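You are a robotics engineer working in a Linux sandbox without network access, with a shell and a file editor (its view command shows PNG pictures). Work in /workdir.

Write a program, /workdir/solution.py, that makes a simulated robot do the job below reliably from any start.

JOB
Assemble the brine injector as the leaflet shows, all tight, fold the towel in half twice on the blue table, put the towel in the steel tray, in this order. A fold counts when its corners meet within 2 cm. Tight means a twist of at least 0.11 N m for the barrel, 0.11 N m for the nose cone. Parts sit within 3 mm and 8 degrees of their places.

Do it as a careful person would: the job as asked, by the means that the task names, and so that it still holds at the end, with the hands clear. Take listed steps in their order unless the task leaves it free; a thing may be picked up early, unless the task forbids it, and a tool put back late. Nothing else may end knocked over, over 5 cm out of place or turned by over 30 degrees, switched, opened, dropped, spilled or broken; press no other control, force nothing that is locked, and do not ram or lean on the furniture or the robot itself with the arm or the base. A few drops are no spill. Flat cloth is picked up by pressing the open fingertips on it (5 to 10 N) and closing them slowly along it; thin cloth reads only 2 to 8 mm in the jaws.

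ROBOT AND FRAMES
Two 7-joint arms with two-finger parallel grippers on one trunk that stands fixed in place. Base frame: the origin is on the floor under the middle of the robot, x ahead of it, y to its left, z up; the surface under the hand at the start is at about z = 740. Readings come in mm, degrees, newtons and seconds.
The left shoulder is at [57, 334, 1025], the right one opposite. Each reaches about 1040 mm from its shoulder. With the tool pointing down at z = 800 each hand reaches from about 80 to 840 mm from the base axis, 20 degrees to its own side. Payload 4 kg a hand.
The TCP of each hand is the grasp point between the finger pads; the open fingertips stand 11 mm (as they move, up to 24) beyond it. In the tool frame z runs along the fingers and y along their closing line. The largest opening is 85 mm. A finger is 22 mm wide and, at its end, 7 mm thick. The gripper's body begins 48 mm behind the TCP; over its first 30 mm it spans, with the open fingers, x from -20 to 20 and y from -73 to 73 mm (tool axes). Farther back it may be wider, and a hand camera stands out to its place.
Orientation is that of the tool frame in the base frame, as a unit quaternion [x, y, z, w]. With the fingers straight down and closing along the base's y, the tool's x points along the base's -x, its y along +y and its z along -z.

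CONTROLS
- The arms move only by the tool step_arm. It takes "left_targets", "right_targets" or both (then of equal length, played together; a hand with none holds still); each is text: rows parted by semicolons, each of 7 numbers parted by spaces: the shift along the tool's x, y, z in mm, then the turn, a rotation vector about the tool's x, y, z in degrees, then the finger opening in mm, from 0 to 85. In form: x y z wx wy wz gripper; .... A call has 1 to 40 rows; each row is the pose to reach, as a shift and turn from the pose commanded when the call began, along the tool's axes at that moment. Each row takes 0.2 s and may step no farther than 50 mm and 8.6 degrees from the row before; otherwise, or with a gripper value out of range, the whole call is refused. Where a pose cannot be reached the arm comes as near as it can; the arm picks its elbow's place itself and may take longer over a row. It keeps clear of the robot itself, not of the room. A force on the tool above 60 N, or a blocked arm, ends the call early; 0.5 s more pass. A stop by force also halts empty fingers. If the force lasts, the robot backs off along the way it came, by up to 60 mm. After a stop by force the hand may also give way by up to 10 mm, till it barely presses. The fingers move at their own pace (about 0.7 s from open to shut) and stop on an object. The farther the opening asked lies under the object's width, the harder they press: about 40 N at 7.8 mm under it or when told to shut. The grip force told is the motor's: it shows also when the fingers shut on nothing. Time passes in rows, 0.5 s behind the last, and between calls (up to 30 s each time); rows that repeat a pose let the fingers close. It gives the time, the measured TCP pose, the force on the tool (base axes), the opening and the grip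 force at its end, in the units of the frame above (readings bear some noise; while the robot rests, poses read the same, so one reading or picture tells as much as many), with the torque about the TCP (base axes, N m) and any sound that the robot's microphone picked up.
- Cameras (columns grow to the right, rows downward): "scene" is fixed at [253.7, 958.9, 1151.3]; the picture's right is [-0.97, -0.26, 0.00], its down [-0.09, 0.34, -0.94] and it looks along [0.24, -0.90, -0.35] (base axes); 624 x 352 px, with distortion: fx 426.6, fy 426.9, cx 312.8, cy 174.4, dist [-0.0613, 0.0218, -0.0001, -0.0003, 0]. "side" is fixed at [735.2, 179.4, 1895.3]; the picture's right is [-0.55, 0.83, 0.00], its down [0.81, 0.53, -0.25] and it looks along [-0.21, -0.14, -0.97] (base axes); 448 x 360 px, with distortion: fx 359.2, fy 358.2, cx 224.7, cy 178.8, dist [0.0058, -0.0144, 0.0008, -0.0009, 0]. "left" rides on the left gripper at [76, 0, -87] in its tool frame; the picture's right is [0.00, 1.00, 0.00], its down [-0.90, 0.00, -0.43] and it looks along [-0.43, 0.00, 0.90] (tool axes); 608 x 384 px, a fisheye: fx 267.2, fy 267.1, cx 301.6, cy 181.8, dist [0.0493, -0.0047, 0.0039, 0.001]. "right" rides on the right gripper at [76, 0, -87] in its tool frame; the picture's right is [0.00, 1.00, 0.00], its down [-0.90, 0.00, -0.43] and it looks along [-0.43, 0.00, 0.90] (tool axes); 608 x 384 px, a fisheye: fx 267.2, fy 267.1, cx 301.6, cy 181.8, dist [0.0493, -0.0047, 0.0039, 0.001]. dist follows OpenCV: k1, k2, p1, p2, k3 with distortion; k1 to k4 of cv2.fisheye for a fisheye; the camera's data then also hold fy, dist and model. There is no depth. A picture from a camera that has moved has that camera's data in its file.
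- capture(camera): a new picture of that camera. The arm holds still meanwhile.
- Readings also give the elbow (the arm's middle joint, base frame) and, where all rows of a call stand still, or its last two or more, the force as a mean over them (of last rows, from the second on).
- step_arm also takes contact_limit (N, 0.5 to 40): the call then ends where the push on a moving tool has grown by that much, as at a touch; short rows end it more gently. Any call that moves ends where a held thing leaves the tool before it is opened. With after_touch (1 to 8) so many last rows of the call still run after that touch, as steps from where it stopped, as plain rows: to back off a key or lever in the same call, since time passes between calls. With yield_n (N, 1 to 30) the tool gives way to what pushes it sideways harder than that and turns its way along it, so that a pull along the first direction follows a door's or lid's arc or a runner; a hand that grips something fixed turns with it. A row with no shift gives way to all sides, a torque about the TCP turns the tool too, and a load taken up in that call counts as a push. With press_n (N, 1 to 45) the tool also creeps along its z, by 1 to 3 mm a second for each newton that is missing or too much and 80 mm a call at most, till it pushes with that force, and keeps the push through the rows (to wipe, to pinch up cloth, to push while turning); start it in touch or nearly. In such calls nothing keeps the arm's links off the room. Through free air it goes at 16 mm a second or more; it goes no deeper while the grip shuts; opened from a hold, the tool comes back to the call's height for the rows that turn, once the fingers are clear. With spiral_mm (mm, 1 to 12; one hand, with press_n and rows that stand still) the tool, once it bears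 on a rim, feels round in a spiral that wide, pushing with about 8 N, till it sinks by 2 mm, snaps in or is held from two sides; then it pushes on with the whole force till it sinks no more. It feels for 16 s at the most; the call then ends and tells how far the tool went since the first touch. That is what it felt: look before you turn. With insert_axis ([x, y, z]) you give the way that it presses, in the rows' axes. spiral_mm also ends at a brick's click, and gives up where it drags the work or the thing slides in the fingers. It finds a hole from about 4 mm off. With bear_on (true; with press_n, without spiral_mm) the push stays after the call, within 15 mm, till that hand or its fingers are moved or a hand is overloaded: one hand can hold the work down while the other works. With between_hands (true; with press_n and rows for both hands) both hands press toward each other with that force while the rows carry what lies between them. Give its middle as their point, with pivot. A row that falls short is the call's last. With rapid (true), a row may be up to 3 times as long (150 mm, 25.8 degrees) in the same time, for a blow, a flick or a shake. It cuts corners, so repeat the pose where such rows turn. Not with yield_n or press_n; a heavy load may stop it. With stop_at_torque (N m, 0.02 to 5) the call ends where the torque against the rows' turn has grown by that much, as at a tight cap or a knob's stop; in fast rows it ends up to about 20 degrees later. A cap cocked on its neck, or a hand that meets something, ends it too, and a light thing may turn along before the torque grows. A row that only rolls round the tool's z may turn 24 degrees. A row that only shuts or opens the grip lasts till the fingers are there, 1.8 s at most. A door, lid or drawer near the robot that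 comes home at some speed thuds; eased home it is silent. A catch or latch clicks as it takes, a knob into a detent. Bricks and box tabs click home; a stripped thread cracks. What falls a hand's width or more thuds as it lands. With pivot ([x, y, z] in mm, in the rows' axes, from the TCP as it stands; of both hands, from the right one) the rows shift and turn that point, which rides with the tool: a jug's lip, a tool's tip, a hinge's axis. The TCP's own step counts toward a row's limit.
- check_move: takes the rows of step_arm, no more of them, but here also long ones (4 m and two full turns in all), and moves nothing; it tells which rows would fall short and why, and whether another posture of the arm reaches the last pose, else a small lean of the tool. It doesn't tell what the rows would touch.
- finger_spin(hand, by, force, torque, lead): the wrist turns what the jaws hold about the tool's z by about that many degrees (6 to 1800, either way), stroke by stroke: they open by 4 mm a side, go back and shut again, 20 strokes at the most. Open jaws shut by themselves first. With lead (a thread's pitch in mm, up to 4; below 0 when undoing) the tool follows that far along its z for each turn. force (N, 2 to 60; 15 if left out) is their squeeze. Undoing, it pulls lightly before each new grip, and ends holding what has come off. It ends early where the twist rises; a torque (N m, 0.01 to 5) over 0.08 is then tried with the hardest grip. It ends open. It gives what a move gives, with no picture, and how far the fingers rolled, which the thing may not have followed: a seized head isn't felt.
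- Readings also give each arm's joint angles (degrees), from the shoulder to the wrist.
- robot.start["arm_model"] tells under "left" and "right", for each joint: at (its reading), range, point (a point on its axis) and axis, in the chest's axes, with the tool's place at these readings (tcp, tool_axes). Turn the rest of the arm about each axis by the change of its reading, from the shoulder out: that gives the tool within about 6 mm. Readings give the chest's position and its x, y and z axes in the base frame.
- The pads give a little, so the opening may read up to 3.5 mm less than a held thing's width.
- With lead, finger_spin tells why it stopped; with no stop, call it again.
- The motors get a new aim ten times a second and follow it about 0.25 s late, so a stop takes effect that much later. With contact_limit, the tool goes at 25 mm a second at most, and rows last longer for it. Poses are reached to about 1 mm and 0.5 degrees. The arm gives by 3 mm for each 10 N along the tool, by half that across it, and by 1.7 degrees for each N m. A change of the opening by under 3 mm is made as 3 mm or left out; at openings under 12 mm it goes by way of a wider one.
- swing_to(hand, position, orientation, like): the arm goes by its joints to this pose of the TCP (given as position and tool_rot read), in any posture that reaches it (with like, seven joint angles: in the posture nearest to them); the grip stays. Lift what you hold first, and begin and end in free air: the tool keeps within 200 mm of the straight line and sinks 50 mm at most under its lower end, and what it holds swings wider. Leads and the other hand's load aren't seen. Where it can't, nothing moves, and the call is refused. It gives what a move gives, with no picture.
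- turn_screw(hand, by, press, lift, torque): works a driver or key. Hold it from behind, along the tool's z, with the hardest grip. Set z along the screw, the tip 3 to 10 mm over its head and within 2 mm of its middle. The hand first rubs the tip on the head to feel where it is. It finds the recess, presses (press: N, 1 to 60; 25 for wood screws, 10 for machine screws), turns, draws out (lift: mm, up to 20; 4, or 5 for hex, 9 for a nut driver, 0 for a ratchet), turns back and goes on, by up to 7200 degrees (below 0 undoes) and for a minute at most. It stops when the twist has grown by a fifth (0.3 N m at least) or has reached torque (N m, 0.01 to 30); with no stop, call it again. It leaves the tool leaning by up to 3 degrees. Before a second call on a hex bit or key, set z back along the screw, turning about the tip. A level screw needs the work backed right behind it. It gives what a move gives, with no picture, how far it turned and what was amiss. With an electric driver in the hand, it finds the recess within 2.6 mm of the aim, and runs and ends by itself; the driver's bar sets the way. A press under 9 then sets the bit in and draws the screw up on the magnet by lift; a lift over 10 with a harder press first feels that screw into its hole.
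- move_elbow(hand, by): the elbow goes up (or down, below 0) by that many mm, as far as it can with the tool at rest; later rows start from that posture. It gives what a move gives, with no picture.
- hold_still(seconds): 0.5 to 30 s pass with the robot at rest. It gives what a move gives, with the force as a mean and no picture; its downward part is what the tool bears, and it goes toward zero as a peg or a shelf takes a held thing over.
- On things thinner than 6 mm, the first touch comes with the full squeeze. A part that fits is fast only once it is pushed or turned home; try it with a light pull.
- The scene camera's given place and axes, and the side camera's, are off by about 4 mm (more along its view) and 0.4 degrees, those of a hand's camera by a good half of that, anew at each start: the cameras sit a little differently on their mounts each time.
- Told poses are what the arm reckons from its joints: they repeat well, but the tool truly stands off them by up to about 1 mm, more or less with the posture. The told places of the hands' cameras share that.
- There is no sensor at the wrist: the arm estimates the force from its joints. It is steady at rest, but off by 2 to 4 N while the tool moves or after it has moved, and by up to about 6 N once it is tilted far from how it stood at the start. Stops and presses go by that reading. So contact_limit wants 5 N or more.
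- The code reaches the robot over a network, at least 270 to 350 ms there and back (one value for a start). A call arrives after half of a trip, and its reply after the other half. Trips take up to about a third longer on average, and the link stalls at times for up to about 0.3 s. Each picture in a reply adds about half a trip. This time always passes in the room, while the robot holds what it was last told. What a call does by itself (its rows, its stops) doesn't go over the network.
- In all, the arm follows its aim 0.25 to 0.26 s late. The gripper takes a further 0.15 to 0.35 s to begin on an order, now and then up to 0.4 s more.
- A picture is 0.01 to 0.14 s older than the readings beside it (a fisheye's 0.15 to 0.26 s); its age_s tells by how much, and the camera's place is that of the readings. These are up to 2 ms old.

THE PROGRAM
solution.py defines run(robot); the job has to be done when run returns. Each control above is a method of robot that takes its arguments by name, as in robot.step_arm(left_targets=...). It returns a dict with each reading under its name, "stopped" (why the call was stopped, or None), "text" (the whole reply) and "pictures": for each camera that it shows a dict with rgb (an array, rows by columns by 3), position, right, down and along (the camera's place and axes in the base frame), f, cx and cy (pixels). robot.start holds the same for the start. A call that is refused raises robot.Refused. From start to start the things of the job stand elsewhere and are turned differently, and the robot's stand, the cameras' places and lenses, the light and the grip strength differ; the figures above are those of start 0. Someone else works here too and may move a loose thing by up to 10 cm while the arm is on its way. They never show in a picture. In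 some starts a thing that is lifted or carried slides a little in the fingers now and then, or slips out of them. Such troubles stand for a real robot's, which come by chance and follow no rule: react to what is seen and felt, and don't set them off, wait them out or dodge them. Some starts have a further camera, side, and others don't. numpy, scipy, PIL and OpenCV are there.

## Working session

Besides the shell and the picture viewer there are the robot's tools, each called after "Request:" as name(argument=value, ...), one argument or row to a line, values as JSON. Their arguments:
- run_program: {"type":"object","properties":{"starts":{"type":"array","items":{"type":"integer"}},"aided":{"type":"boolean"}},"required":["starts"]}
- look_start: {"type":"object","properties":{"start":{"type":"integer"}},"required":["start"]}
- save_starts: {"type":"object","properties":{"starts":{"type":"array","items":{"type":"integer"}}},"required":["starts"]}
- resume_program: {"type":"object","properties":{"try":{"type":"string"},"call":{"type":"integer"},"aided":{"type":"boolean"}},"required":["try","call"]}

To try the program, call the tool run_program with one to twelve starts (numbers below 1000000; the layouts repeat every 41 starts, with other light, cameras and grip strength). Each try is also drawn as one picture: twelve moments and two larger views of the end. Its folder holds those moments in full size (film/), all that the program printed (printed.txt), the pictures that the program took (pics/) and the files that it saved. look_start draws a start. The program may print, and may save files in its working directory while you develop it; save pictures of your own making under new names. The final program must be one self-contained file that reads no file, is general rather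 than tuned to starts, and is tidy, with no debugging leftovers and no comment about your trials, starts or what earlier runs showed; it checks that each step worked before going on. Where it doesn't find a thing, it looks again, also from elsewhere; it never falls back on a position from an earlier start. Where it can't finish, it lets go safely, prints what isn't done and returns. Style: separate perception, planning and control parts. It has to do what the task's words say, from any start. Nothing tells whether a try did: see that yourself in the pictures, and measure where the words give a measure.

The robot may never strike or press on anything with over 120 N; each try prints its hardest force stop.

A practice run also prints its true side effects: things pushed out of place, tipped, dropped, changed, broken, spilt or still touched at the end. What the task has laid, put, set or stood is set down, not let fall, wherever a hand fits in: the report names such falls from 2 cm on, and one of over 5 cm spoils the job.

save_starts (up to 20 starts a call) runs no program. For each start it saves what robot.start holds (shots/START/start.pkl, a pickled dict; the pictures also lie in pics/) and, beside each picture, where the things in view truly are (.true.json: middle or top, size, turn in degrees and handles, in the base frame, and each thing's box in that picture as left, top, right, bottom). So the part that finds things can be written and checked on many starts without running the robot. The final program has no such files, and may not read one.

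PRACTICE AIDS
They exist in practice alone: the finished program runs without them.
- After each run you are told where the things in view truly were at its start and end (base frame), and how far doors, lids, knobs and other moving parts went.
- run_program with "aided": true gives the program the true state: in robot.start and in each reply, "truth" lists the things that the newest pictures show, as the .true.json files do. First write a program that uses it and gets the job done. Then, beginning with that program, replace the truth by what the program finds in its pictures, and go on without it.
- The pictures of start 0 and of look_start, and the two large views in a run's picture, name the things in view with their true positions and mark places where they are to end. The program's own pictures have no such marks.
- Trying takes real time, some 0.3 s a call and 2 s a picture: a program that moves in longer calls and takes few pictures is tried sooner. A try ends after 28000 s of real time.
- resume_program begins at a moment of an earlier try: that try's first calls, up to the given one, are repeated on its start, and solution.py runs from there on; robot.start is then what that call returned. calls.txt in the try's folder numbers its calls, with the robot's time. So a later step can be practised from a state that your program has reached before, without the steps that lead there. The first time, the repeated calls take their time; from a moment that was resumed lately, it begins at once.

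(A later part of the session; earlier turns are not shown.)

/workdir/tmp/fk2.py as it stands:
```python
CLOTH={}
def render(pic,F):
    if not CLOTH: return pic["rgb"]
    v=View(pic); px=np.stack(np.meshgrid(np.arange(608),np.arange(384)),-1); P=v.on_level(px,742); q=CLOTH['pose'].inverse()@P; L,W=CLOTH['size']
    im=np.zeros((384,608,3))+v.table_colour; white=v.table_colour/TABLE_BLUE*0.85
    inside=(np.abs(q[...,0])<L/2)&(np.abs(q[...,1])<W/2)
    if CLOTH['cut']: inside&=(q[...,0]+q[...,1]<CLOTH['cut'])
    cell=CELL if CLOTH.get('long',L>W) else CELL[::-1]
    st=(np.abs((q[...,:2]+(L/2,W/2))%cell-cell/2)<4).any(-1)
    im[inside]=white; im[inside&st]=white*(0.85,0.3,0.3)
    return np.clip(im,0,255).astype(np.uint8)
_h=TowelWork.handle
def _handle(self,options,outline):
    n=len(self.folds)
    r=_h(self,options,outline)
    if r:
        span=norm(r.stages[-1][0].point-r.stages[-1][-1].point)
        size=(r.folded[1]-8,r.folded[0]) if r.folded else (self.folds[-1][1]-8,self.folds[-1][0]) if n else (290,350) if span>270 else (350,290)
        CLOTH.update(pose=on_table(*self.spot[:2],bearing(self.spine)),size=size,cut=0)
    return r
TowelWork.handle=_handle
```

```bash
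cd /workdir; sed -i 's/size=(r.folded\[1\]-8,r.folded\[0\]) if r.folded else (self.folds\[-1\]\[1\]-8,self.folds\[-1\]\[0\])/size=(r.folded[1]+4,r.folded[0]+4) if r.folded else (self.folds[-1][1]+4,self.folds[-1][0]+4)/' tmp/fk2.py; cat src/k_assembly.py src/c_things.py
```

```text
# ---------------------------------------------------------------------------
# Control: the injector
# ---------------------------------------------------------------------------

class Assembly:
    """Builds the injector part by part. The left hand works; the right one lends its camera."""

    HOVER = 9.0  # over its mouth, where a held part is looked at
    TORQUE, LEAD = 0.2, 1.5

    def __init__(self, rig, scout):
        self.rig, self.scout, self.things = rig, scout, rig.things
        self.hand, self.helper = rig.arms
        self.loose = list(PARTS)

    def run(self):
        for part in PARTS:
            if level_under(self.things[part.name].middle, self.things) > TABLE_Z + 11:
                self.persist(part, "aside")
        for part in PARTS:
            self.persist(part, "seat")
            self.loose.remove(part)

    def persist(self, part, aim):
        """Move things till this part has been put on its seat, or aside."""
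        for _ in range(14):
            try:
                step = self.approach(part, aim == "seat")
                self.carry_out(step)
                if (step.part, step.kind) == (part, aim):
                    return
            except Trouble as trouble:
                if any(arm.load for arm in self.rig.arms):
                    raise
                print(f"At the {part.name}: {trouble}")
        raise Failure(f"the {part.name} could not be fitted")

    def reach(self, arm, stop, opening, ahead):
        """Go to a (pose, joints); the helper gives way where it has to, its camera still turned to the stand."""
        poses, costs = self.rig.aside(self.rig.other(arm), stop[0].p)
        if arm is self.hand:
            places = lattice((-60, -120), (-300, -380, -460), (210, 280), (-75, -90, -105, -120))
            poses = [Pose(self.things["stand"].pose.p + place[:3], down(place[3], -65)) for place in places] + poses
            costs = np.append(np.abs(places - places[1]).sum(1) / 150, costs + 5)
        self.rig.lead(arm, [stop], opening, (poses, costs), ahead, stay=True)

    def next_step(self, part, final):
        for missing in self.loose:
            if missing.name not in self.things:
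                self.scout.hunt(missing, self.hand.pose.p)
        for arm in self.rig.arms:
            step = plan_step(self.rig.planner, arm, part, self.loose, final and arm is self.hand)
            if step:
                return step
        first = self.scout.close_look(self.hand, part, self.hand.pose)
        self.scout.confirm(part, [first, self.scout.close_look(self.hand, part, self.hand.pose)])
        raise Trouble(f"no hand can get at the {part.name}")

    def approach(self, part, final):
        """Plan the next step, and bring the hand in front of what it is to move, as just seen."""
        near_views = {}
        for _ in range(6):
            step = self.next_step(part, final)
            threaded = threaded_by(step.part, step.pick.part, self.things["stand"]) > 5
            if step.part not in near_views and not threaded:
                near_views[step.part] = self.scout.close_look(step.arm, step.part, step.pick.back)
            self.reach(step.arm, step.pick.stops[1], step.pick.opening, step.pick.stops)
            if threaded:
                return step
            if not self.scout.confirm(step.part, [near_views[step.part], self.rig.look(step.arm)]):
                del near_views[step.part]
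                continue
            planned, step.pick.part = step.pick.part, matched(step.part, step.pick.part, self.things[step.part.name].pose)
            middles = [pose @ step.part.shape.middle for pose in (planned, step.pick.part)]
            if norm(middles[1] - middles[0]) < 3.5 and planned.gap(step.pick.part)[1] < 7:
                return step
        raise Trouble(f"the {part.name} does not stay in its place")

    def carry_out(self, step):
        if step.kind == "push":
            return self.push_along(step)
        self.take(step)
        try:
            return self.fit(step.part, step.place) if step.kind == "seat" else self.set_down(step, step.place)
        except Trouble:
            if step.arm.load:
                rest = self.access_now(step.arm, step.pick.hold, rest_station(self.rig.planner, step.arm, step.part))
                self.set_down(step, rest or step.pick)
            raise

    def push_along(self, step):
        rig, arm, shift = self.rig, step.arm, step.place.part.p - step.pick.part.p
        if rig.creep(arm, step.pick.tool) and norm(arm.pose.p - step.pick.tool.p) > 3:
            rig.line(arm, step.pick.back, step=10)
            raise Trouble(f"the fingers did not get behind the {step.part.name}")
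        rig.feel(arm, arm.pose.shifted(shift + 4 * unit(shift)), 2.5, 12)
        self.things[step.part.name] = step.part.at(step.place.part)
        clear = arm.pose.shifted(-3 * unit(shift))
        rig.line(arm, clear, clear.shifted(step.place.lift * Z), step=10)

    def take(self, step):
        rig, arm, pick = self.rig, step.arm, step.pick
        if norm(arm.pose.p - pick.back.p) > 2:
            rig.line(arm, pick.back, rest=0)
        if not rig.creep(arm, pick.tool) or norm(arm.pose.p - pick.tool.p) < 3:
            rig.set_opening(arm, 0)
            if -4 < arm.width - pick.hold.width < 3:
                del self.things[step.part.name]
                arm.load = step.part.at(pick.hold.tool.inverse())
                rig.line(arm, arm.pose.shifted(pick.lift * Z), step=8, rest=0)
                return
        self.release(arm, pick)
        raise Trouble(f"the hand got no hold of the {step.part.name}")

    def release(self, arm, access):
        arm.load = None
        self.rig.set_opening(arm, access.opening, 4)
        self.rig.line(arm, arm.pose @ Pose(-access.hold.backoff * Z), step=10)

    def set_down(self, step, place):
        self.reach(step.arm, place.stops[2], 0, place.stops)
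        self.rig.creep(step.arm, place.tool.shifted(-5 * Z), 12)
        self.things[step.part.name] = step.part.at(place.part)
        self.release(step.arm, place)

    @staticmethod
    def access_now(arm, hold, station):
        """The access to a station with the hold that the hand truly has, or None."""
        accesses, _ = plan_transfer([dataclasses.replace(hold, tool=arm.load.pose.inverse())], [station])
        return accesses and accesses[0]

    def watch_places(self, part, place, variety):
        """Poses from which the helper sees a part enter, as square to the working hand's view as can be."""
        held = place.part.shifted((part.depth + self.HOVER) * Z)
        tool = held @ place.hold.tool
        places = lattice((235, 275, 320), range(-165, -14, 15), (-85, -72, -60, -45))
        poses = [viewpoint(held.p, distance, down(*angles), 15) for distance, *angles in places]
        points = held.p + np.concatenate([5 * Lathe.CIRCLE[::12] + level * Z for level in (-18, -9, 0, 5)])
        screens = [Body(hand_shape(place.hold.width), tool), self.things["stand"], self.things["leaflet"]]
        own = unit((tool @ CAMERA.p - held.p) * [1, 1, 0])
        costs = [8 * unseen(points, pose, screens) + 5 * (unit((pose.p - held.p) * [1, 1, 0]) @ own) ** 2 for pose in poses]
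        return poses, costs + places @ vec(1 / 50, 0, 1 / 30) + variety * self.rig.chance.random(len(poses))

    def stand_views(self, part, pose):
        return StandViews([self.rig.look(arm) for arm in self.rig.arms], self.things, part, pose)

    def fit(self, part, place):
        """Put the held part on its seat and make it fast."""
        rig, hand, clicks = self.rig, self.hand, self.rig.clicks
        for attempt in range(4):
            rig.lead(hand, place.stops[2:], 0, self.watch_places(part, place, attempt), place.stops)
            seat = seat_pose(part, self.things["stand"])
            with contextlib.suppress(Slip):
                mouth = self.line_up(part, place)
                if mouth is None:
                    place = self.access_now(hand, place.hold, seat_station(rig.planner, hand, part))
                    if place is None:
                        raise Trouble(f"the {part.name} has slid too far in the fingers")
                    continue
                seat = mouth.shifted((part.seat - part.entry) * Z)
                if not self.insert(part, mouth):
                    continue
                if part.joint == "push":
                    self.press(clicks)
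            break
        else:
            raise Trouble(f"the {part.name} does not go on")
        slipped = hand.load is None
        self.release(hand, place)
        if part.joint == "loose" or (slipped and rig.clicks == clicks):
            self.check(part, seat)
        if part.joint == "screw":
            self.screw(part, seat)
        if part.joint == "push" and rig.clicks == clicks:
            self.press_down(part, seat, clicks)
        if part.joint != "loose":
            body, support = self.stand_views(part, seat).seated(seat)
            self.things[part.name] = part.at(body.pose if support > 0.3 else seat)

    def bring(self, pose, step, limit=6.0):
        """Move the held part to a pose; tells whether something was touched on the way."""
        return self.rig.feel(self.hand, pose @ self.hand.load.pose.inverse(), step, limit)

    def held_pose(self):
        return self.hand.pose @ self.hand.load.pose

    def line_up(self, part, place):
        """Bring the held part close over what takes it. Returns the pose in which it enters, or None if it has slid."""
        hand, mouth = self.hand, place.part.shifted(part.depth * Z)
        for _ in range(3):
            if self.bring(mouth.shifted(self.HOVER * Z), 5, 8):
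                self.rig.line(hand, hand.pose.shifted(self.HOVER * Z))
            seen = self.stand_views(part, self.held_pose())
            held, support = seen.held(self.held_pose(), hand.pose)
            if support < 0.27:
                raise Trouble(f"the {part.name} is not to be seen in the fingers")
            hand.load, mouth = part.at(hand.pose.inverse() @ held.pose), Pose(seen.mouth(), mouth.R)
            if max(place.hold.tool.gap(hand.load.pose.inverse())) > 5:
                return None
            if norm((mouth.p - held.pose.p)[:2]) < 2.5 and mouth.gap(held.pose)[1] < 2.5:
                break
        return mouth

    def insert(self, part, mouth):
        """Lower the held part through its mouth on to its seat; tells whether it got there. If not, it is lifted out."""
        home = mouth.p[2] - part.depth + (9 if part.slide else 4.5)
        legs = [(5.5, 1.5), (2.5, 1.5), (-5, 1), (17 - part.depth, 4), (-part.depth - 10 * (not part.slide), 1.2)]
        while legs and mouth:
            goal, step = mouth.shifted(legs[0][0] * Z), legs[0][1]
            if goal.p[2] > self.held_pose().p[2] - 1 or not self.bring(goal, step, 5.5 + step / 2):
                del legs[0]
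            elif self.held_pose().p[2] < home:
                break
            else:
                rim, mouth = mouth, self.feel_for_way(part, mouth)
        if self.held_pose().p[2] < home:
            return True
        self.rig.line(self.hand, self.hand.pose.shifted(((mouth or rim).p[2] + self.HOVER - self.held_pose().p[2]) * Z), step=5)
        return False

    def feel_for_way(self, part, mouth):
        """Get the held part past where it has caught. Returns the mouth as it was felt, or None."""
        rig, hand, caught = self.rig, self.hand, self.held_pose().p[2]
        if not part.probes:
            rig.play({hand: [(hand.aim, 0)] * 2}, press_n=8, spiral_mm=3.5, insert_axis=(-hand.pose.R[2]).tolist())
            return Pose(vec(*self.held_pose().p[:2], mouth.p[2]), mouth.R) if self.held_pose().p[2] < caught - 2 else None
        for probe in part.probes:
            tried = mouth.shifted(self.things["stand"].pose.R @ vec(*probe, 0))
            tool = tried.shifted((caught - mouth.p[2]) * Z) @ hand.load.pose.inverse()
            rig.line(hand, hand.aim.shifted(2.5 * Z), tool.shifted(2.5 * Z), step=3, rest=0)
            rig.feel(hand, tool.shifted(-7 * Z), 1.2)
            if self.held_pose().p[2] < caught - 3.5:
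                return tried
        return None

    def press(self, clicks):
        """Press down ever harder till a click is heard, or the hand sinks without one."""
        start = self.hand.pose.p[2]
        for stroke in (10, 4, 4, 4, 3):
            if self.rig.clicks > clicks or self.hand.pose.p[2] < start - 6:
                return
            self.rig.line(self.hand, self.hand.aim.shifted(-stroke * Z), step=1.2, rest=0, contact_limit=30)

    def press_down(self, part, seat, clicks):
        """Press a part home with the fingertips on it."""
        self.things[part.name] = part.at(seat)
        access = plan_press(self.rig.planner, self.hand, part, seat)
        if access:
            self.reach(self.hand, access.stops[2], access.hold.width, access.stops)
            self.rig.creep(self.hand, access.tool.shifted(-8 * Z), 18)
            self.press(clicks)
            self.rig.line(self.hand, access.over, step=8)
            self.rig.line(self.hand, access.over)
        if self.rig.clicks == clicks:
            self.check(part, seat)
            print(f"The {part.name} is on its seat, but it did not click")

    def screw(self, part, seat):
        """Take a part that sits on its thread from above, and turn it till it is tight."""
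        rig, hand = self.rig, self.hand
        self.things[part.name] = part.at(seat.shifted(2 * Z))
        access, turned = plan_spin(rig.planner, hand, part, self.things[part.name].pose), 0.0
        if access is None:
            raise Failure(f"the hand can't get over the {part.name}")
        rolls = [(access.tool @ Pose(np.zeros(3), turn(Z, roll)), access.joints[0]) for roll in range(0, 360, 45)]
        rig.lead(hand, access.stops[1:2], access.opening, self.watch_places(part, access, 0), rolls, stay=True)
        rig.creep(hand, access.tool)
        for _ in range(7):
            rolled, stopped = self.spin(max(900 - turned, 90), self.TORQUE)
            turned += rolled
            if stopped and turned < 300:
                self.spin(-turned - 120, 0.5)
                turned = 0.0
            elif rolled < 20 if stopped else turned > 860:
                break
        rig.line(hand, hand.pose.shifted(access.hold.backoff * Z).turned(from_rotvec(access.lean)), step=10)
        if not stopped or not turned:
            if part.either_way_up:
                part.ends_known, self.things[part.name] = True, part.at(upended(part, seat))
            raise Trouble(f"the thread of the {part.name} does not take")

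    def spin(self, angle, torque):
        """Turn what lies between the fingers. Returns by how much, and whether the twist rose to this torque."""
        stopped = self.rig.call("finger_spin", hand=self.hand.name, by=angle, force=20, torque=torque, lead=math.copysign(self.LEAD, angle))
        self.hand.opening, self.hand.aim = min(self.hand.width, 85), self.hand.pose
        return float(re.search(r"fingers rolled: -?([\d.]+)", self.rig.reply["text"])[1]), "twist" in str(stopped)

    def check(self, part, seat):
        """See that a part lies on its seat; in doubt, look again from nearer by."""
        self.things[part.name] = part.at(seat)
        for closer in (False, True):
            views = [self.scout.close_look(self.hand, part, self.hand.pose) if closer else self.rig.look(self.hand)]
            body, support = StandViews(views + [self.rig.look(self.helper)], self.things, part, seat).seated(seat)
            if support > 0.33 and body.pose.p[2] < seat.p[2] + (3 if part.joint == "loose" else 5):
                self.things[part.name] = part.at(body.pose)
                return
        self.things[part.name] = part.at(body.pose)
        if support <= 0.33:
            del self.things[part.name]
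        raise Trouble(f"the {part.name} is not on its seat")


# ---------------------------------------------------------------------------
# The hand and the things of the job. Parts are given upright, as assembled, with z = 0 at their lower end.
# ---------------------------------------------------------------------------

TABLE_Z = 740.0
CAMERA = Pose(vec(76, 0, -87), turn(Y, -25.73) @ turn(Z, 90))


def fingertip(opening):
    """How far the fingertips stand beyond the TCP."""
    return math.sqrt(57.15 ** 2 - (opening / 2 - 5.4) ** 2) - 32.5


def hand_shape(opening):
    """The parts of a hand that can hide things from a camera."""
    half, tip = opening / 2, fingertip(opening)
    sides = [box for s in (-1, 1) for box in (
        Box((-11.5, s * half, tip - 38), (11.5, s * (half + 7.5), tip + 0.5)),
        Box((-9.5, s * half, tip - 38), (9.5, s * (half + 13), tip - 6)),
        Box((-19, s * half, tip - 62), (19, s * (half + 34), tip - 35)))]
    return Shape(*sides, Box((-20, -45, -100), (20, 45, -47)), Lathe((45, -310), (40, -100)),
                 Box((62, -20, -118), (100, 20, -92)))


def on_table(x, y, yaw=0.0):
    return Pose(vec(x, y, TABLE_Z), turn(Z, yaw))


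TABLE = Body(Shape(Box((-1500, -1500, -200), (1500, 1500, 0))), on_table(0, 0))
TABLE_TOP = Shape(Box((-350, -625, -1), (350, 625, 0)))
PLATE = Shape(Box((-70, -55, 0), (40, 55, 12)))
FORKS = Shape(*(Box((8.6 * i, 22 * j, 12), (16.1 * i, 42 * j, 82.5)) for i in (-1, 1) for j in (-1, 1)),
              *(Box((-8.6, 29 * j, 12), (8.6, 42 * j, 22)) for j in (-1, 1)), Lathe((3.2, 12), (3.2, 20), at=(-52, 0)))
STAND = Shape(*PLATE.pieces, *FORKS.pieces)
BOARD = Shape(Box((-155, -60, 0), (155, 60, 10)))
BOARD_PEGS = Shape(*(Lathe((2.8, 10), (2.8, top), at=at) for at, top in (((0, -33), 19), ((0, 33), 31), ((-60, 33), 23))),
                   *(Box((125 + 9 * s, -28, 10), (125 + 14 * s, 28, 18)) for s in (-1, 1)))
TRAY = Shape(Box((-127, -107, 0), (127, 107, 4)), *(Box((123 * s, -107, 0), (127 * s, 107, 25)) for s in (-1, 1)),
             *(Box((-127, 103 * s, 0), (127, 107 * s, 25)) for s in (-1, 1)))
LEAFLET_LEAN = turn(Y, -63)
LEAFLET = Shape(Box((0, -212, -4), (298, 212, 2)))


@dataclasses.dataclass(frozen=True)
class Grip:
    """A stretch along a part's z that the pads may hold."""

    low: float
    high: float
    width: float
    wing: float = 0.0  # how far out along the part's y it lies; there the pads close along x only


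@dataclasses.dataclass(eq=False)
class Part:
    name: str
    colour: str
    pieces: tuple
    grips: tuple
    seat: float  # height of its lower end over the table, once assembled
    entry: float  # the same, where it first meets what takes it
    bearer: str  # the thing that takes it
    joint: str = "loose"  # or "push", "screw"
    place: float = 0.0  # along the stand's x
    slide: float = 0.0  # the last of its way, where no hand fits in
    bore: float = 0.0  # radius of a blind hole in the lower end
    either_way_up: bool = False  # as far as can be seen
    ends_known: bool = False  # set once it has been felt which end of such a part is which
    probes: tuple = ()  # where to try it, along the stand's x and y, if it catches; others feel round in a spiral
    wings: bool = False  # it has a side, along its y, that has to line up with the forks
    holder: tuple = ()  # where the drying board has a holder for it
    least_score: float = 0.42  # of a match that counts as seeing it

    def __post_init__(self):
        self.shape = Shape(*self.pieces)
        self.depth = self.entry - self.seat - self.slide

    def at(self, pose, play=(0,) * 6, frame=None):
        return Body(self.shape, pose, play, frame, self.colour)


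PLUNGER = Part("plunger", "black", (Box((-8, -28, 0), (8, 28, 16)), Lathe((4, 16), (4, 119), colour="steel")),
               (Grip(70, 119, 8),), 12, 83, "stand", wings=True, holder=(125, 0), least_score=0.27,
               probes=tuple((0, side * shift) for shift in (0.9, 1.8, 2.7) for side in (-1, 1)))
COLLAR = Part("dose collar", "purple", (Lathe((10.5, 0), (10.5, 14)),),
              (Grip(0, 14, 21),), 28, 131, "plunger", slide=26, either_way_up=True)
SPRING = Part("return spring", "steel", (Lathe((6.3, 0), (6.3, 28)),),
              (Grip(0, 28, 13.5),), 42, 131, "plunger", slide=5, either_way_up=True, least_score=0.38,
              probes=tuple(reach * heading(angle)[:2] for reach in (1.6, 3) for angle in (90, 270, 30, 210, 150, 330)))
CAP = Part("winged cap", "red", (Lathe((18, 0), (18, 7)), Lathe((13.3, 7), (13.3, 15)),
                                 Box((-7.5, 18, 0), (7.5, 40, 15)), Box((-7.5, -18, 0), (7.5, -40, 15))),
           (Grip(0, 7, 36), Grip(0, 15, 15, 31), Grip(0, 15, 15, -31)), 70, 131, "plunger", wings=True)
PISTON = Part("piston", "yellow", (Lathe((13, 0), (13, 16.5), (10, 19)),),
              (Grip(0, 16.5, 26),), 119, 131, "plunger", "push", bore=4)
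BARREL = Part("barrel", "steel", (Lathe((16.5, 0), (16.5, 80)),),
              (Grip(0, 80, 33),), 77, 138, "piston", "screw", either_way_up=True, least_score=0.18)
CONE = Part("nose cone", "green", (Lathe((20.5, 0), (20.5, 15.5), (4.5, 23)), Lathe((3.6, 23), (3.6, 32))),
            (Grip(0, 15.5, 41),), 145, 157, "barrel", "screw")
NEEDLE = Part("needle", "brass", (Lathe((7, 0), (7, 17.5), (3, 20)), Lathe((1.9, 20), (1.9, 62), colour="steel")),
              (Grip(0, 17.5, 14),), 168, 177, "nose cone", "push", holder=(60, -33))
GUARD = Part("needle guard", "orange", (Lathe((7, 0), (7, 51.5), (6, 53)),),
             (Grip(0, 51.5, 14),), 183, 231, "needle", "push", bore=4)
NOZZLE = Part("wide nozzle", "black", (Lathe((7.5, 0), (7.5, 20)), Lathe((3.5, 20), (3.5, 40))),
              (Grip(0, 20, 15), Grip(23, 40, 7)), 12, 20, "stand", "push", place=-52)
PARTS = (PLUNGER, COLLAR, SPRING, CAP, PISTON, BARREL, CONE, NEEDLE, GUARD, NOZZLE)
PART_NAMED = {part.name: part for part in PARTS}
```

```bash
cd /workdir; cat src/h_plan2.py
```

```text
# ---------------------------------------------------------------------------
# Planning: how to hold a part
# ---------------------------------------------------------------------------

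@dataclasses.dataclass(eq=False)
class Hold:
    tool: Pose  # in the part's frame
    width: float
    slant: tuple  # (azimuth, tilt) of the fingers against the part's axis
    backoff: float  # how far the open hand draws back till it is clear of the part
    cost: float


@dataclasses.dataclass
class Access:
    """The hand at a part, where it takes it up or lets it go."""

    hold: Hold
    part: Pose
    opening: float
    lift: float
    cost: float
    joints: np.ndarray = None  # rows: at the part, drawn back, lifted
    lean: tuple = (0, 0, 0)  # of the hand once it is drawn back

    @property
    def tool(self):
        return self.part @ self.hold.tool

    @property
    def back(self):
        return (self.tool @ Pose(-self.hold.backoff * Z)).turned(from_rotvec(self.lean))

    @property
    def over(self):
        return self.tool.shifted(self.lift * Z)

    @property
    def stops(self):
        return list(zip((self.tool, self.back, self.over), self.joints))


def shortfall(value, enough):
    """From 1 at nothing to 0 at enough."""
    return np.maximum(1 - value / enough, 0) ** 2


@functools.cache
def holds_of(part):
    """The ways in which the pads get a fair hold of a part."""
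    holds = {}
    tilts = (0, 12, 24, 35, 45, 55, 70, 90, 110, 135)[:8 if part in (COLLAR, SPRING) else 10]
    for grip in part.grips:
        tip, line = fingertip(grip.width), lattice([0], [grip.wing], spaced(grip.low, grip.high, 0.5))
        azimuths = (90, 270) if grip.wing else range(0, 360, 30) if part.wings else (0,)
        spots = lattice(np.linspace(grip.high, grip.low, 5), (0, -7, 7), (2, 3.5, 5, 8, 12, 18))
        for slant in itertools.product(azimuths, {sign * tilt for tilt in tilts for sign in (1, -1)}):
            R = down(*slant)
            for height, aside, depth in spots:
                tool = Pose(vec(0, grip.wing, height) - R @ vec(aside, 0, tip - depth), R)
                local = tool.inverse() @ line
                touched = local[(np.abs(local[:, 0]) < 10) & (local[:, 2] < tip - 1) & (local[:, 2] > tip - 35)]
                key = (grip, slant, *np.rint(tool.p @ R / min(1.5, (grip.high - grip.low) / 7)))
                if len(touched) < 7 or key in holds:
                    continue
                x, _, z = touched.mean(0)
                cost = (3 * shortfall(len(touched) / 2, 12) + shortfall(len(touched) / 2, 26) + (x / 8) ** 2
                        + 8 * shortfall(tip - local[np.abs(local[:, 0]) < 10, 2].min(), 6) + max(tip - z - 16, 0) / 4
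                        + abs(slant[1]) / 40 + 4 * (grip is not part.grips[0]))
                backoff = np.clip(tip - (tool.inverse() @ part.shape.vertices)[:, 2].min() + 25, 45, 95)
                holds[key] = Hold(tool, grip.width, slant, backoff, cost)
        for key in [key for key in holds if key[0] is grip]:
            balls = placed_at(hand_balls(grip.width + 2), [holds[key].tool])[0]
            if (part.shape.distance(balls[:, :3]) - balls[:, 3] * np.where(balls[:, 3] > 5, 1.15, 1)).min() < 0.5:
                del holds[key]
    return list(holds.values())


def end_holds_of(part):
    """Holds from end to end, which are good only for putting a lying part elsewhere."""
    length, R = part.shape.height, down(0, 90) @ turn(Z, 90)
    return [Hold(Pose(part.shape.middle - R @ vec(aside, 0, fingertip(length) - depth), R), length, (), 55, 8 - depth / 2 + abs(aside) / 4)
            for aside in range(-8, 9, 2) for depth in (2, 4) if length < 72]


def presses_of(part):
    """The lowest edge of the shut fingers on a part's top. The needle goes between them, and they bear on its hub."""
    width, top = (7.0, 19.5) if part is NEEDLE else (0.0, part.shape.height)
    slants = [(down(0, tilt), tilt) for tilt in (0, 12, -12, 24, -24, 35, -35, 55, -55)]
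    return [Hold(Pose(top * Z - R @ vec(-11 * np.sign(R[2, 0]), 0, fingertip(width)), R), width, (0, tilt), 45, abs(tilt) / 12)
            for R, tilt in slants]


def likenesses(part, pose, either_way=True):
    """The poses in which a part looks the same; the first has its y level."""
    if part.wings:
        return [pose @ Pose(np.zeros(3), turn(Z, spin)) for spin in (0, 180)]
    poses = [pose] + [upended(part, pose)] * (part.either_way_up and either_way and not part.ends_known)
    return [one @ Pose(np.zeros(3), turn(Z, bearing(one.R[2]) + spin)) for one in poses for spin in range(0, 360, 15)]


class Station:
    """One end of a transfer: the poses a part may have there, and how far it is lifted from them."""

    def __init__(self, planner, arm, part, poses, lift=40.0, costs=0.0):
        self.planner, self.arm, self.part, self.poses, self.lift = planner, arm, part, poses, lift
        self.costs = np.zeros(len(poses)) + costs
        self.p, self.R = np.array([pose.p for pose in poses]), np.array([pose.R for pose in poses])
        self.guesses = {}

    def guess(self, holds):
        """For each hold and pose a first guess of the cost, from the arm's reach and the table alone."""
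        fresh = {hold.slant: hold for hold in sorted(holds, key=lambda hold: -hold.cost) if hold.slant not in self.guesses}
        for slant, hold in fresh.items():
            tools = [pose @ hold.tool for pose in self.poses]
            spans = np.array([norm(t.p - self.arm.kinematics.hand * t.R[:, 2] - self.arm.kinematics.shoulder) for t in tools])
            usable = np.flatnonzero((spans < 760) & (self.R[:, 2] @ hold.tool.R[:, 2] < 0.3))
            cost = np.full(len(tools), np.inf)
            if len(usable):
                cost[usable] = np.minimum(self.arm.kinematics.postures([tools[i] for i in usable])[1].min(1), 8)
            self.guesses[slant] = cost + self.costs + self.skew(self.R @ hold.tool.R)
        lowest = [self.p[:, 2] + ((hold.tool @ hand_balls(hold.width)[:, :3]) @ self.R[:, 2].T - hand_balls(hold.width)[:, 3:]).min(0)
                  for hold in holds]
        return np.where(np.array(lowest) > TABLE_Z + 1, [self.guesses[hold.slant] for hold in holds], np.inf)

    @staticmethod
    def skew(R):
        """What it costs that the fingers don't close on a level line."""
        return (R[:, 2, 1] / 0.25) ** 2

    def crowding(self, opening, p, R, shifts):
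        """What it costs that the hand comes near things, at these poses and shifted from them."""
        balls = hand_balls(opening) + np.outer(hand_balls(opening)[:, 3] > 20, (0, 0, 0, 7))
        balls = np.concatenate([placed(balls, p + shift, R) for shift in shifts], 1)
        things = self.planner.things
        plate, forks = (Body(shape, things["stand"].pose) for shape in (PLATE, FORKS))
        levels = gaps(balls, [things["table"], things["board"], plate], 6).min(1)
        others = gaps(balls, [forks, *self.planner.obstacles("table", "board", "stand", "towel", self.part.name)], 8).min(1)
        towel = gaps(balls, [things["towel"]], 10).min(1)
        cost = 2 * shortfall(levels, 6) + 4 * shortfall(others, 8) + np.minimum(1 - towel / 10, 2)
        return np.where((levels > 1) & (others > 1.2), cost, np.inf)

    def best(self, hold, guesses):
        """The cheapest access with this hold, or None."""
        rows = np.argsort(guesses)[:min(np.isfinite(guesses).sum(), 48)]
        p, R = self.p[rows] + self.R[rows] @ hold.tool.p, self.R[rows] @ hold.tool.R
        cost = self.crowding(hold.width, p, R, [rise * Z for rise in (0, min(15, self.lift), self.lift / 2, self.lift)])
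        rows, p, R, cost = (values[np.isfinite(cost)] for values in (rows, p, R, cost))
        if not len(rows):
            return None
        back = [-way * R[:, :, 2] for way in (0, 10, 22, hold.backoff)]
        openings = np.minimum(hold.width + vec(13, 6), 85)
        spread = np.array([self.crowding(opening, p, R, back) + extra for opening, extra in zip(openings, (0, 1.5))])
        cost = cost + spread.min(0) + self.skew(R)
        for i in np.argsort(cost + guesses[rows])[:4]:
            access = Access(hold, self.poses[rows[i]], openings[spread[:, i].argmin()], self.lift, cost[i] + self.costs[rows[i]])
            if np.isfinite(cost[i]):
                access.joints, strain = self.planner.posture(self.arm, [access.tool, access.back, access.over])
                if np.isfinite(strain):
                    return dataclasses.replace(access, cost=access.cost + strain)
        return None


def plan_transfer(holds, stations, patience=40):
    """The cheapest accesses to the stations that share one hold, or None."""
    guesses = [station.guess(holds) for station in stations]
    bounds = np.array([hold.cost for hold in holds]) + sum(guess.min(1) for guess in guesses)
    best, least = None, np.inf
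    for i in np.argsort(bounds):
        patience -= best is not None
        if bounds[i] >= least - 0.2 or not patience:
            break
        accesses = []
        for station, guess in zip(stations, guesses):
            if None not in accesses:
                accesses.append(station.best(holds[i], guess[i]))
        cost = np.inf if None in accesses else holds[i].cost + sum(access.cost for access in accesses)
        if cost < least:
            best, least = accesses, cost
    return best, least


def matched(part, old, new):
    """Of the poses in which the part looks as at the new one, that nearest to the old."""
    if part.wings:
        return min(likenesses(part, new), key=lambda pose: old.gap(pose)[1])
    axis = new.R[:, 2] * (np.sign(new.R[:, 2] @ old.R[:, 2]) if part.either_way_up else 1)
    R = align(old.R[:, 2], axis) @ old.R
    return Pose(new @ part.shape.middle - R @ part.shape.middle, R)


def seat_pose(part, stand):
    return stand.pose @ Pose(vec(part.place, 0, part.seat))


def seat_station(planner, arm, part):
    """The hand had best not look along the same line as its helper."""
    poses = likenesses(part, seat_pose(part, planner.things["stand"]).shifted(part.slide * Z), False)
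    return Station(planner, arm, part, poses, part.depth + 35, [0.8 * pose.R[1, 0] ** 2 for pose in poses])


def threaded_by(part, pose, stand):
    """How far a part has got on to what takes it."""
    above = pose @ part.shape.middle - seat_pose(part, stand) @ part.shape.middle
    return max(part.entry - part.seat - above[2], 0) if norm(above[:2]) < 6 and above[2] > -4 else 0


def pick_station(planner, arm, part, pose):
    return Station(planner, arm, part, likenesses(part, pose), 40 + threaded_by(part, pose, planner.things["stand"]))


def plan_press(planner, arm, part, pose):
    """The access to a part that is to be pressed home from above, or None."""
    accesses, _ = plan_transfer(presses_of(part), [Station(planner, arm, part, likenesses(part, pose), 55)])
    return accesses and accesses[0]


def plan_spin(planner, arm, part, pose):
    """The access from straight above to a part on its thread, or None. Leaning as it rises spares the arm's reach."""
    hold = min((hold for hold in holds_of(part) if hold.slant == (0, 0) and abs(hold.tool.p[0]) < 1), key=lambda hold: hold.cost)
    lean = 7 * unit(np.cross(Z, arm.kinematics.shoulder - pose.p))
    accesses = [Access(hold, spun, hold.width + 16, 10, 0, lean=lean) for spun in likenesses(part, pose, False)]
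    for access in accesses:
        access.joints, access.cost = planner.posture(arm, [access.tool, access.back, access.over])
    return min((access for access in accesses if access.joints is not None), key=lambda access: access.cost, default=None)


def free_spot(things, part):
    """A place on the table with room round it and in easy reach."""
    spots = things["stand"].pose @ lattice(range(-260, 61, 15), range(-230, 331, 15), [8])
    others = [body for name, body in things.items() if name not in ("table", "table top", part.name)]
    room = gaps(np.pad(spots, ((0, 0), (0, 1))), others, 150) - part.shape.extent
    rim = (TABLE_TOP.vertices.max(0) - np.abs(things["table top"].pose.inverse() @ spots))[:, :2].min(1) - part.shape.extent
    cost = 12 * shortfall(room, 65) + 12 * shortfall(rim, 55) + np.linalg.norm((spots - vec(490, 280, 0))[:, :2] / (90, 200), axis=1)
    return spots[cost.argmin()]


def rest_station(planner, arm, part):
    """Ways to set a part down in a free place, at what it costs the first arm to get it from there on to its seat."""
    spot, seat, poses, costs = free_spot(planner.things, part), seat_station(planner, planner.arms[0], part), [], []
    lies = [(np.eye(3), 2.0 * (part.shape.height > 45))]
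    lies += [(turn(Z, yaw) @ turn(Y, 90), 6.0 * part.wings) for yaw in range(0, 180 if part in (COLLAR, SPRING) else 360, 45)]
    for R, risk in lies:
        pick = pick_station(planner, seat.arm, part, resting(part, spot, R, TABLE_Z))
        poses += pick.poses
        costs += [risk + min(plan_transfer(holds_of(part), [pick, seat], 8)[1], 30)] * len(pick.poses)
    return Station(planner, arm, part, poses, costs=costs)


@dataclasses.dataclass
class Transfer:
    arm: Arm
    part: Part
    pick: Access
    place: Access
    kind: str  # "seat", "aside", or "push" with the fingers shut


def plan_push(planner, arm, part):
    """Pushing a part along with the shut fingers, out of a tight spot to where it can be taken, or None."""
    body, options = planner.things[part.name], []
    station, points = pick_station(planner, arm, part, body.pose), body.pose @ part.shape.samples(6)
    shut, floor = Hold(Pose(np.zeros(3)), 0.0, (), 70, 0), level_under(body.middle, planner.things)
    for angle, length in itertools.product(range(0, 360, 30), (25, 42, 65, 90)):
        way = planner.things["stand"].pose.R @ heading(angle)
        track = np.pad(points + spaced(0, length, 6)[:, None, None] * way, ((0, 0), (0, 0), (0, 1)))
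        rubbing = -gaps(track + (0, 0, 2, 0), planner.obstacles(part.name, "towel"), 0).min()
        behind = vec(*body.middle[:2], floor + 3.5) - (((body.middle - points) @ way).max() + 13) * way
        tools = [Pose(behind + aside * np.cross(Z, way), down(bearing(way) + yaw)) @ Pose(-fingertip(0) * Z)
                 for aside in range(-10, 11) for yaw in (90, 270)]
        shifts = [*np.outer((15, 40, 70), Z), *np.outer(spaced(0, length + 5, 7), way), (length + 5) * way + 40 * Z]
        costs = station.crowding(0.0, np.array([t.p for t in tools]), np.array([t.R for t in tools]), shifts)
        shift = length * way
        options += [(cost + rubbing + norm((t.p - behind)[:2]) / 5 + length / 20, t, shift) for cost, t in zip(costs, tools) if rubbing < 7]
    tried = []
    for cost, tool, shift in sorted(options, key=lambda option: option[0]):
        joints, _ = planner.posture(arm, [tool, tool.shifted(70 * Z), tool.shifted(shift)]) if cost < np.inf else (None, 0)
        if joints is not None and not any(shift is other for other in tried):
            tried.append(shift)
            moved, hold = body.pose.shifted(shift), dataclasses.replace(shut, tool=body.pose.inverse() @ tool)
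            if plan_transfer(holds_of(part) + end_holds_of(part), [pick_station(planner, arm, part, moved)], 1)[0]:
                return Transfer(arm, part, *(Access(hold, pose, 0.0, 70, cost, joints) for pose in (body.pose, moved)), "push")
    return None


def plan_step(planner, arm, part, loose, final):
    """The next transfer towards getting a part on to its seat (final) or just elsewhere, or None.

    It may be a detour by a free place, the removal of a loose neighbour that is in the way, or a push."""
    def pick(subject):
        return pick_station(planner, arm, subject, planner.things[subject.name].pose)

    def detour(subject):
        return plan_transfer(holds_of(subject) + end_holds_of(subject), [pick(subject), rest_station(planner, arm, subject)])

    def distance(other):
        return planner.things[other.name].distance(planner.things[part.name].pose @ part.shape.vertices).min()

    direct, cost = plan_transfer(holds_of(part), [pick(part), seat_station(planner, arm, part)]) if final else (None, np.inf)
    aside, total = detour(part) if cost > 9 else (None, np.inf)
    if direct or aside:
        return Transfer(arm, part, *aside, "aside") if total + 2 < cost else Transfer(arm, part, *direct, "seat")
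    for other in sorted((other for other in loose if other is not part and other.name in planner.things), key=distance):
        aside = distance(other) < 25 and detour(other)[0]
        if aside:
            return Transfer(arm, other, *aside, "aside")
    return plan_push(planner, arm, part)
```

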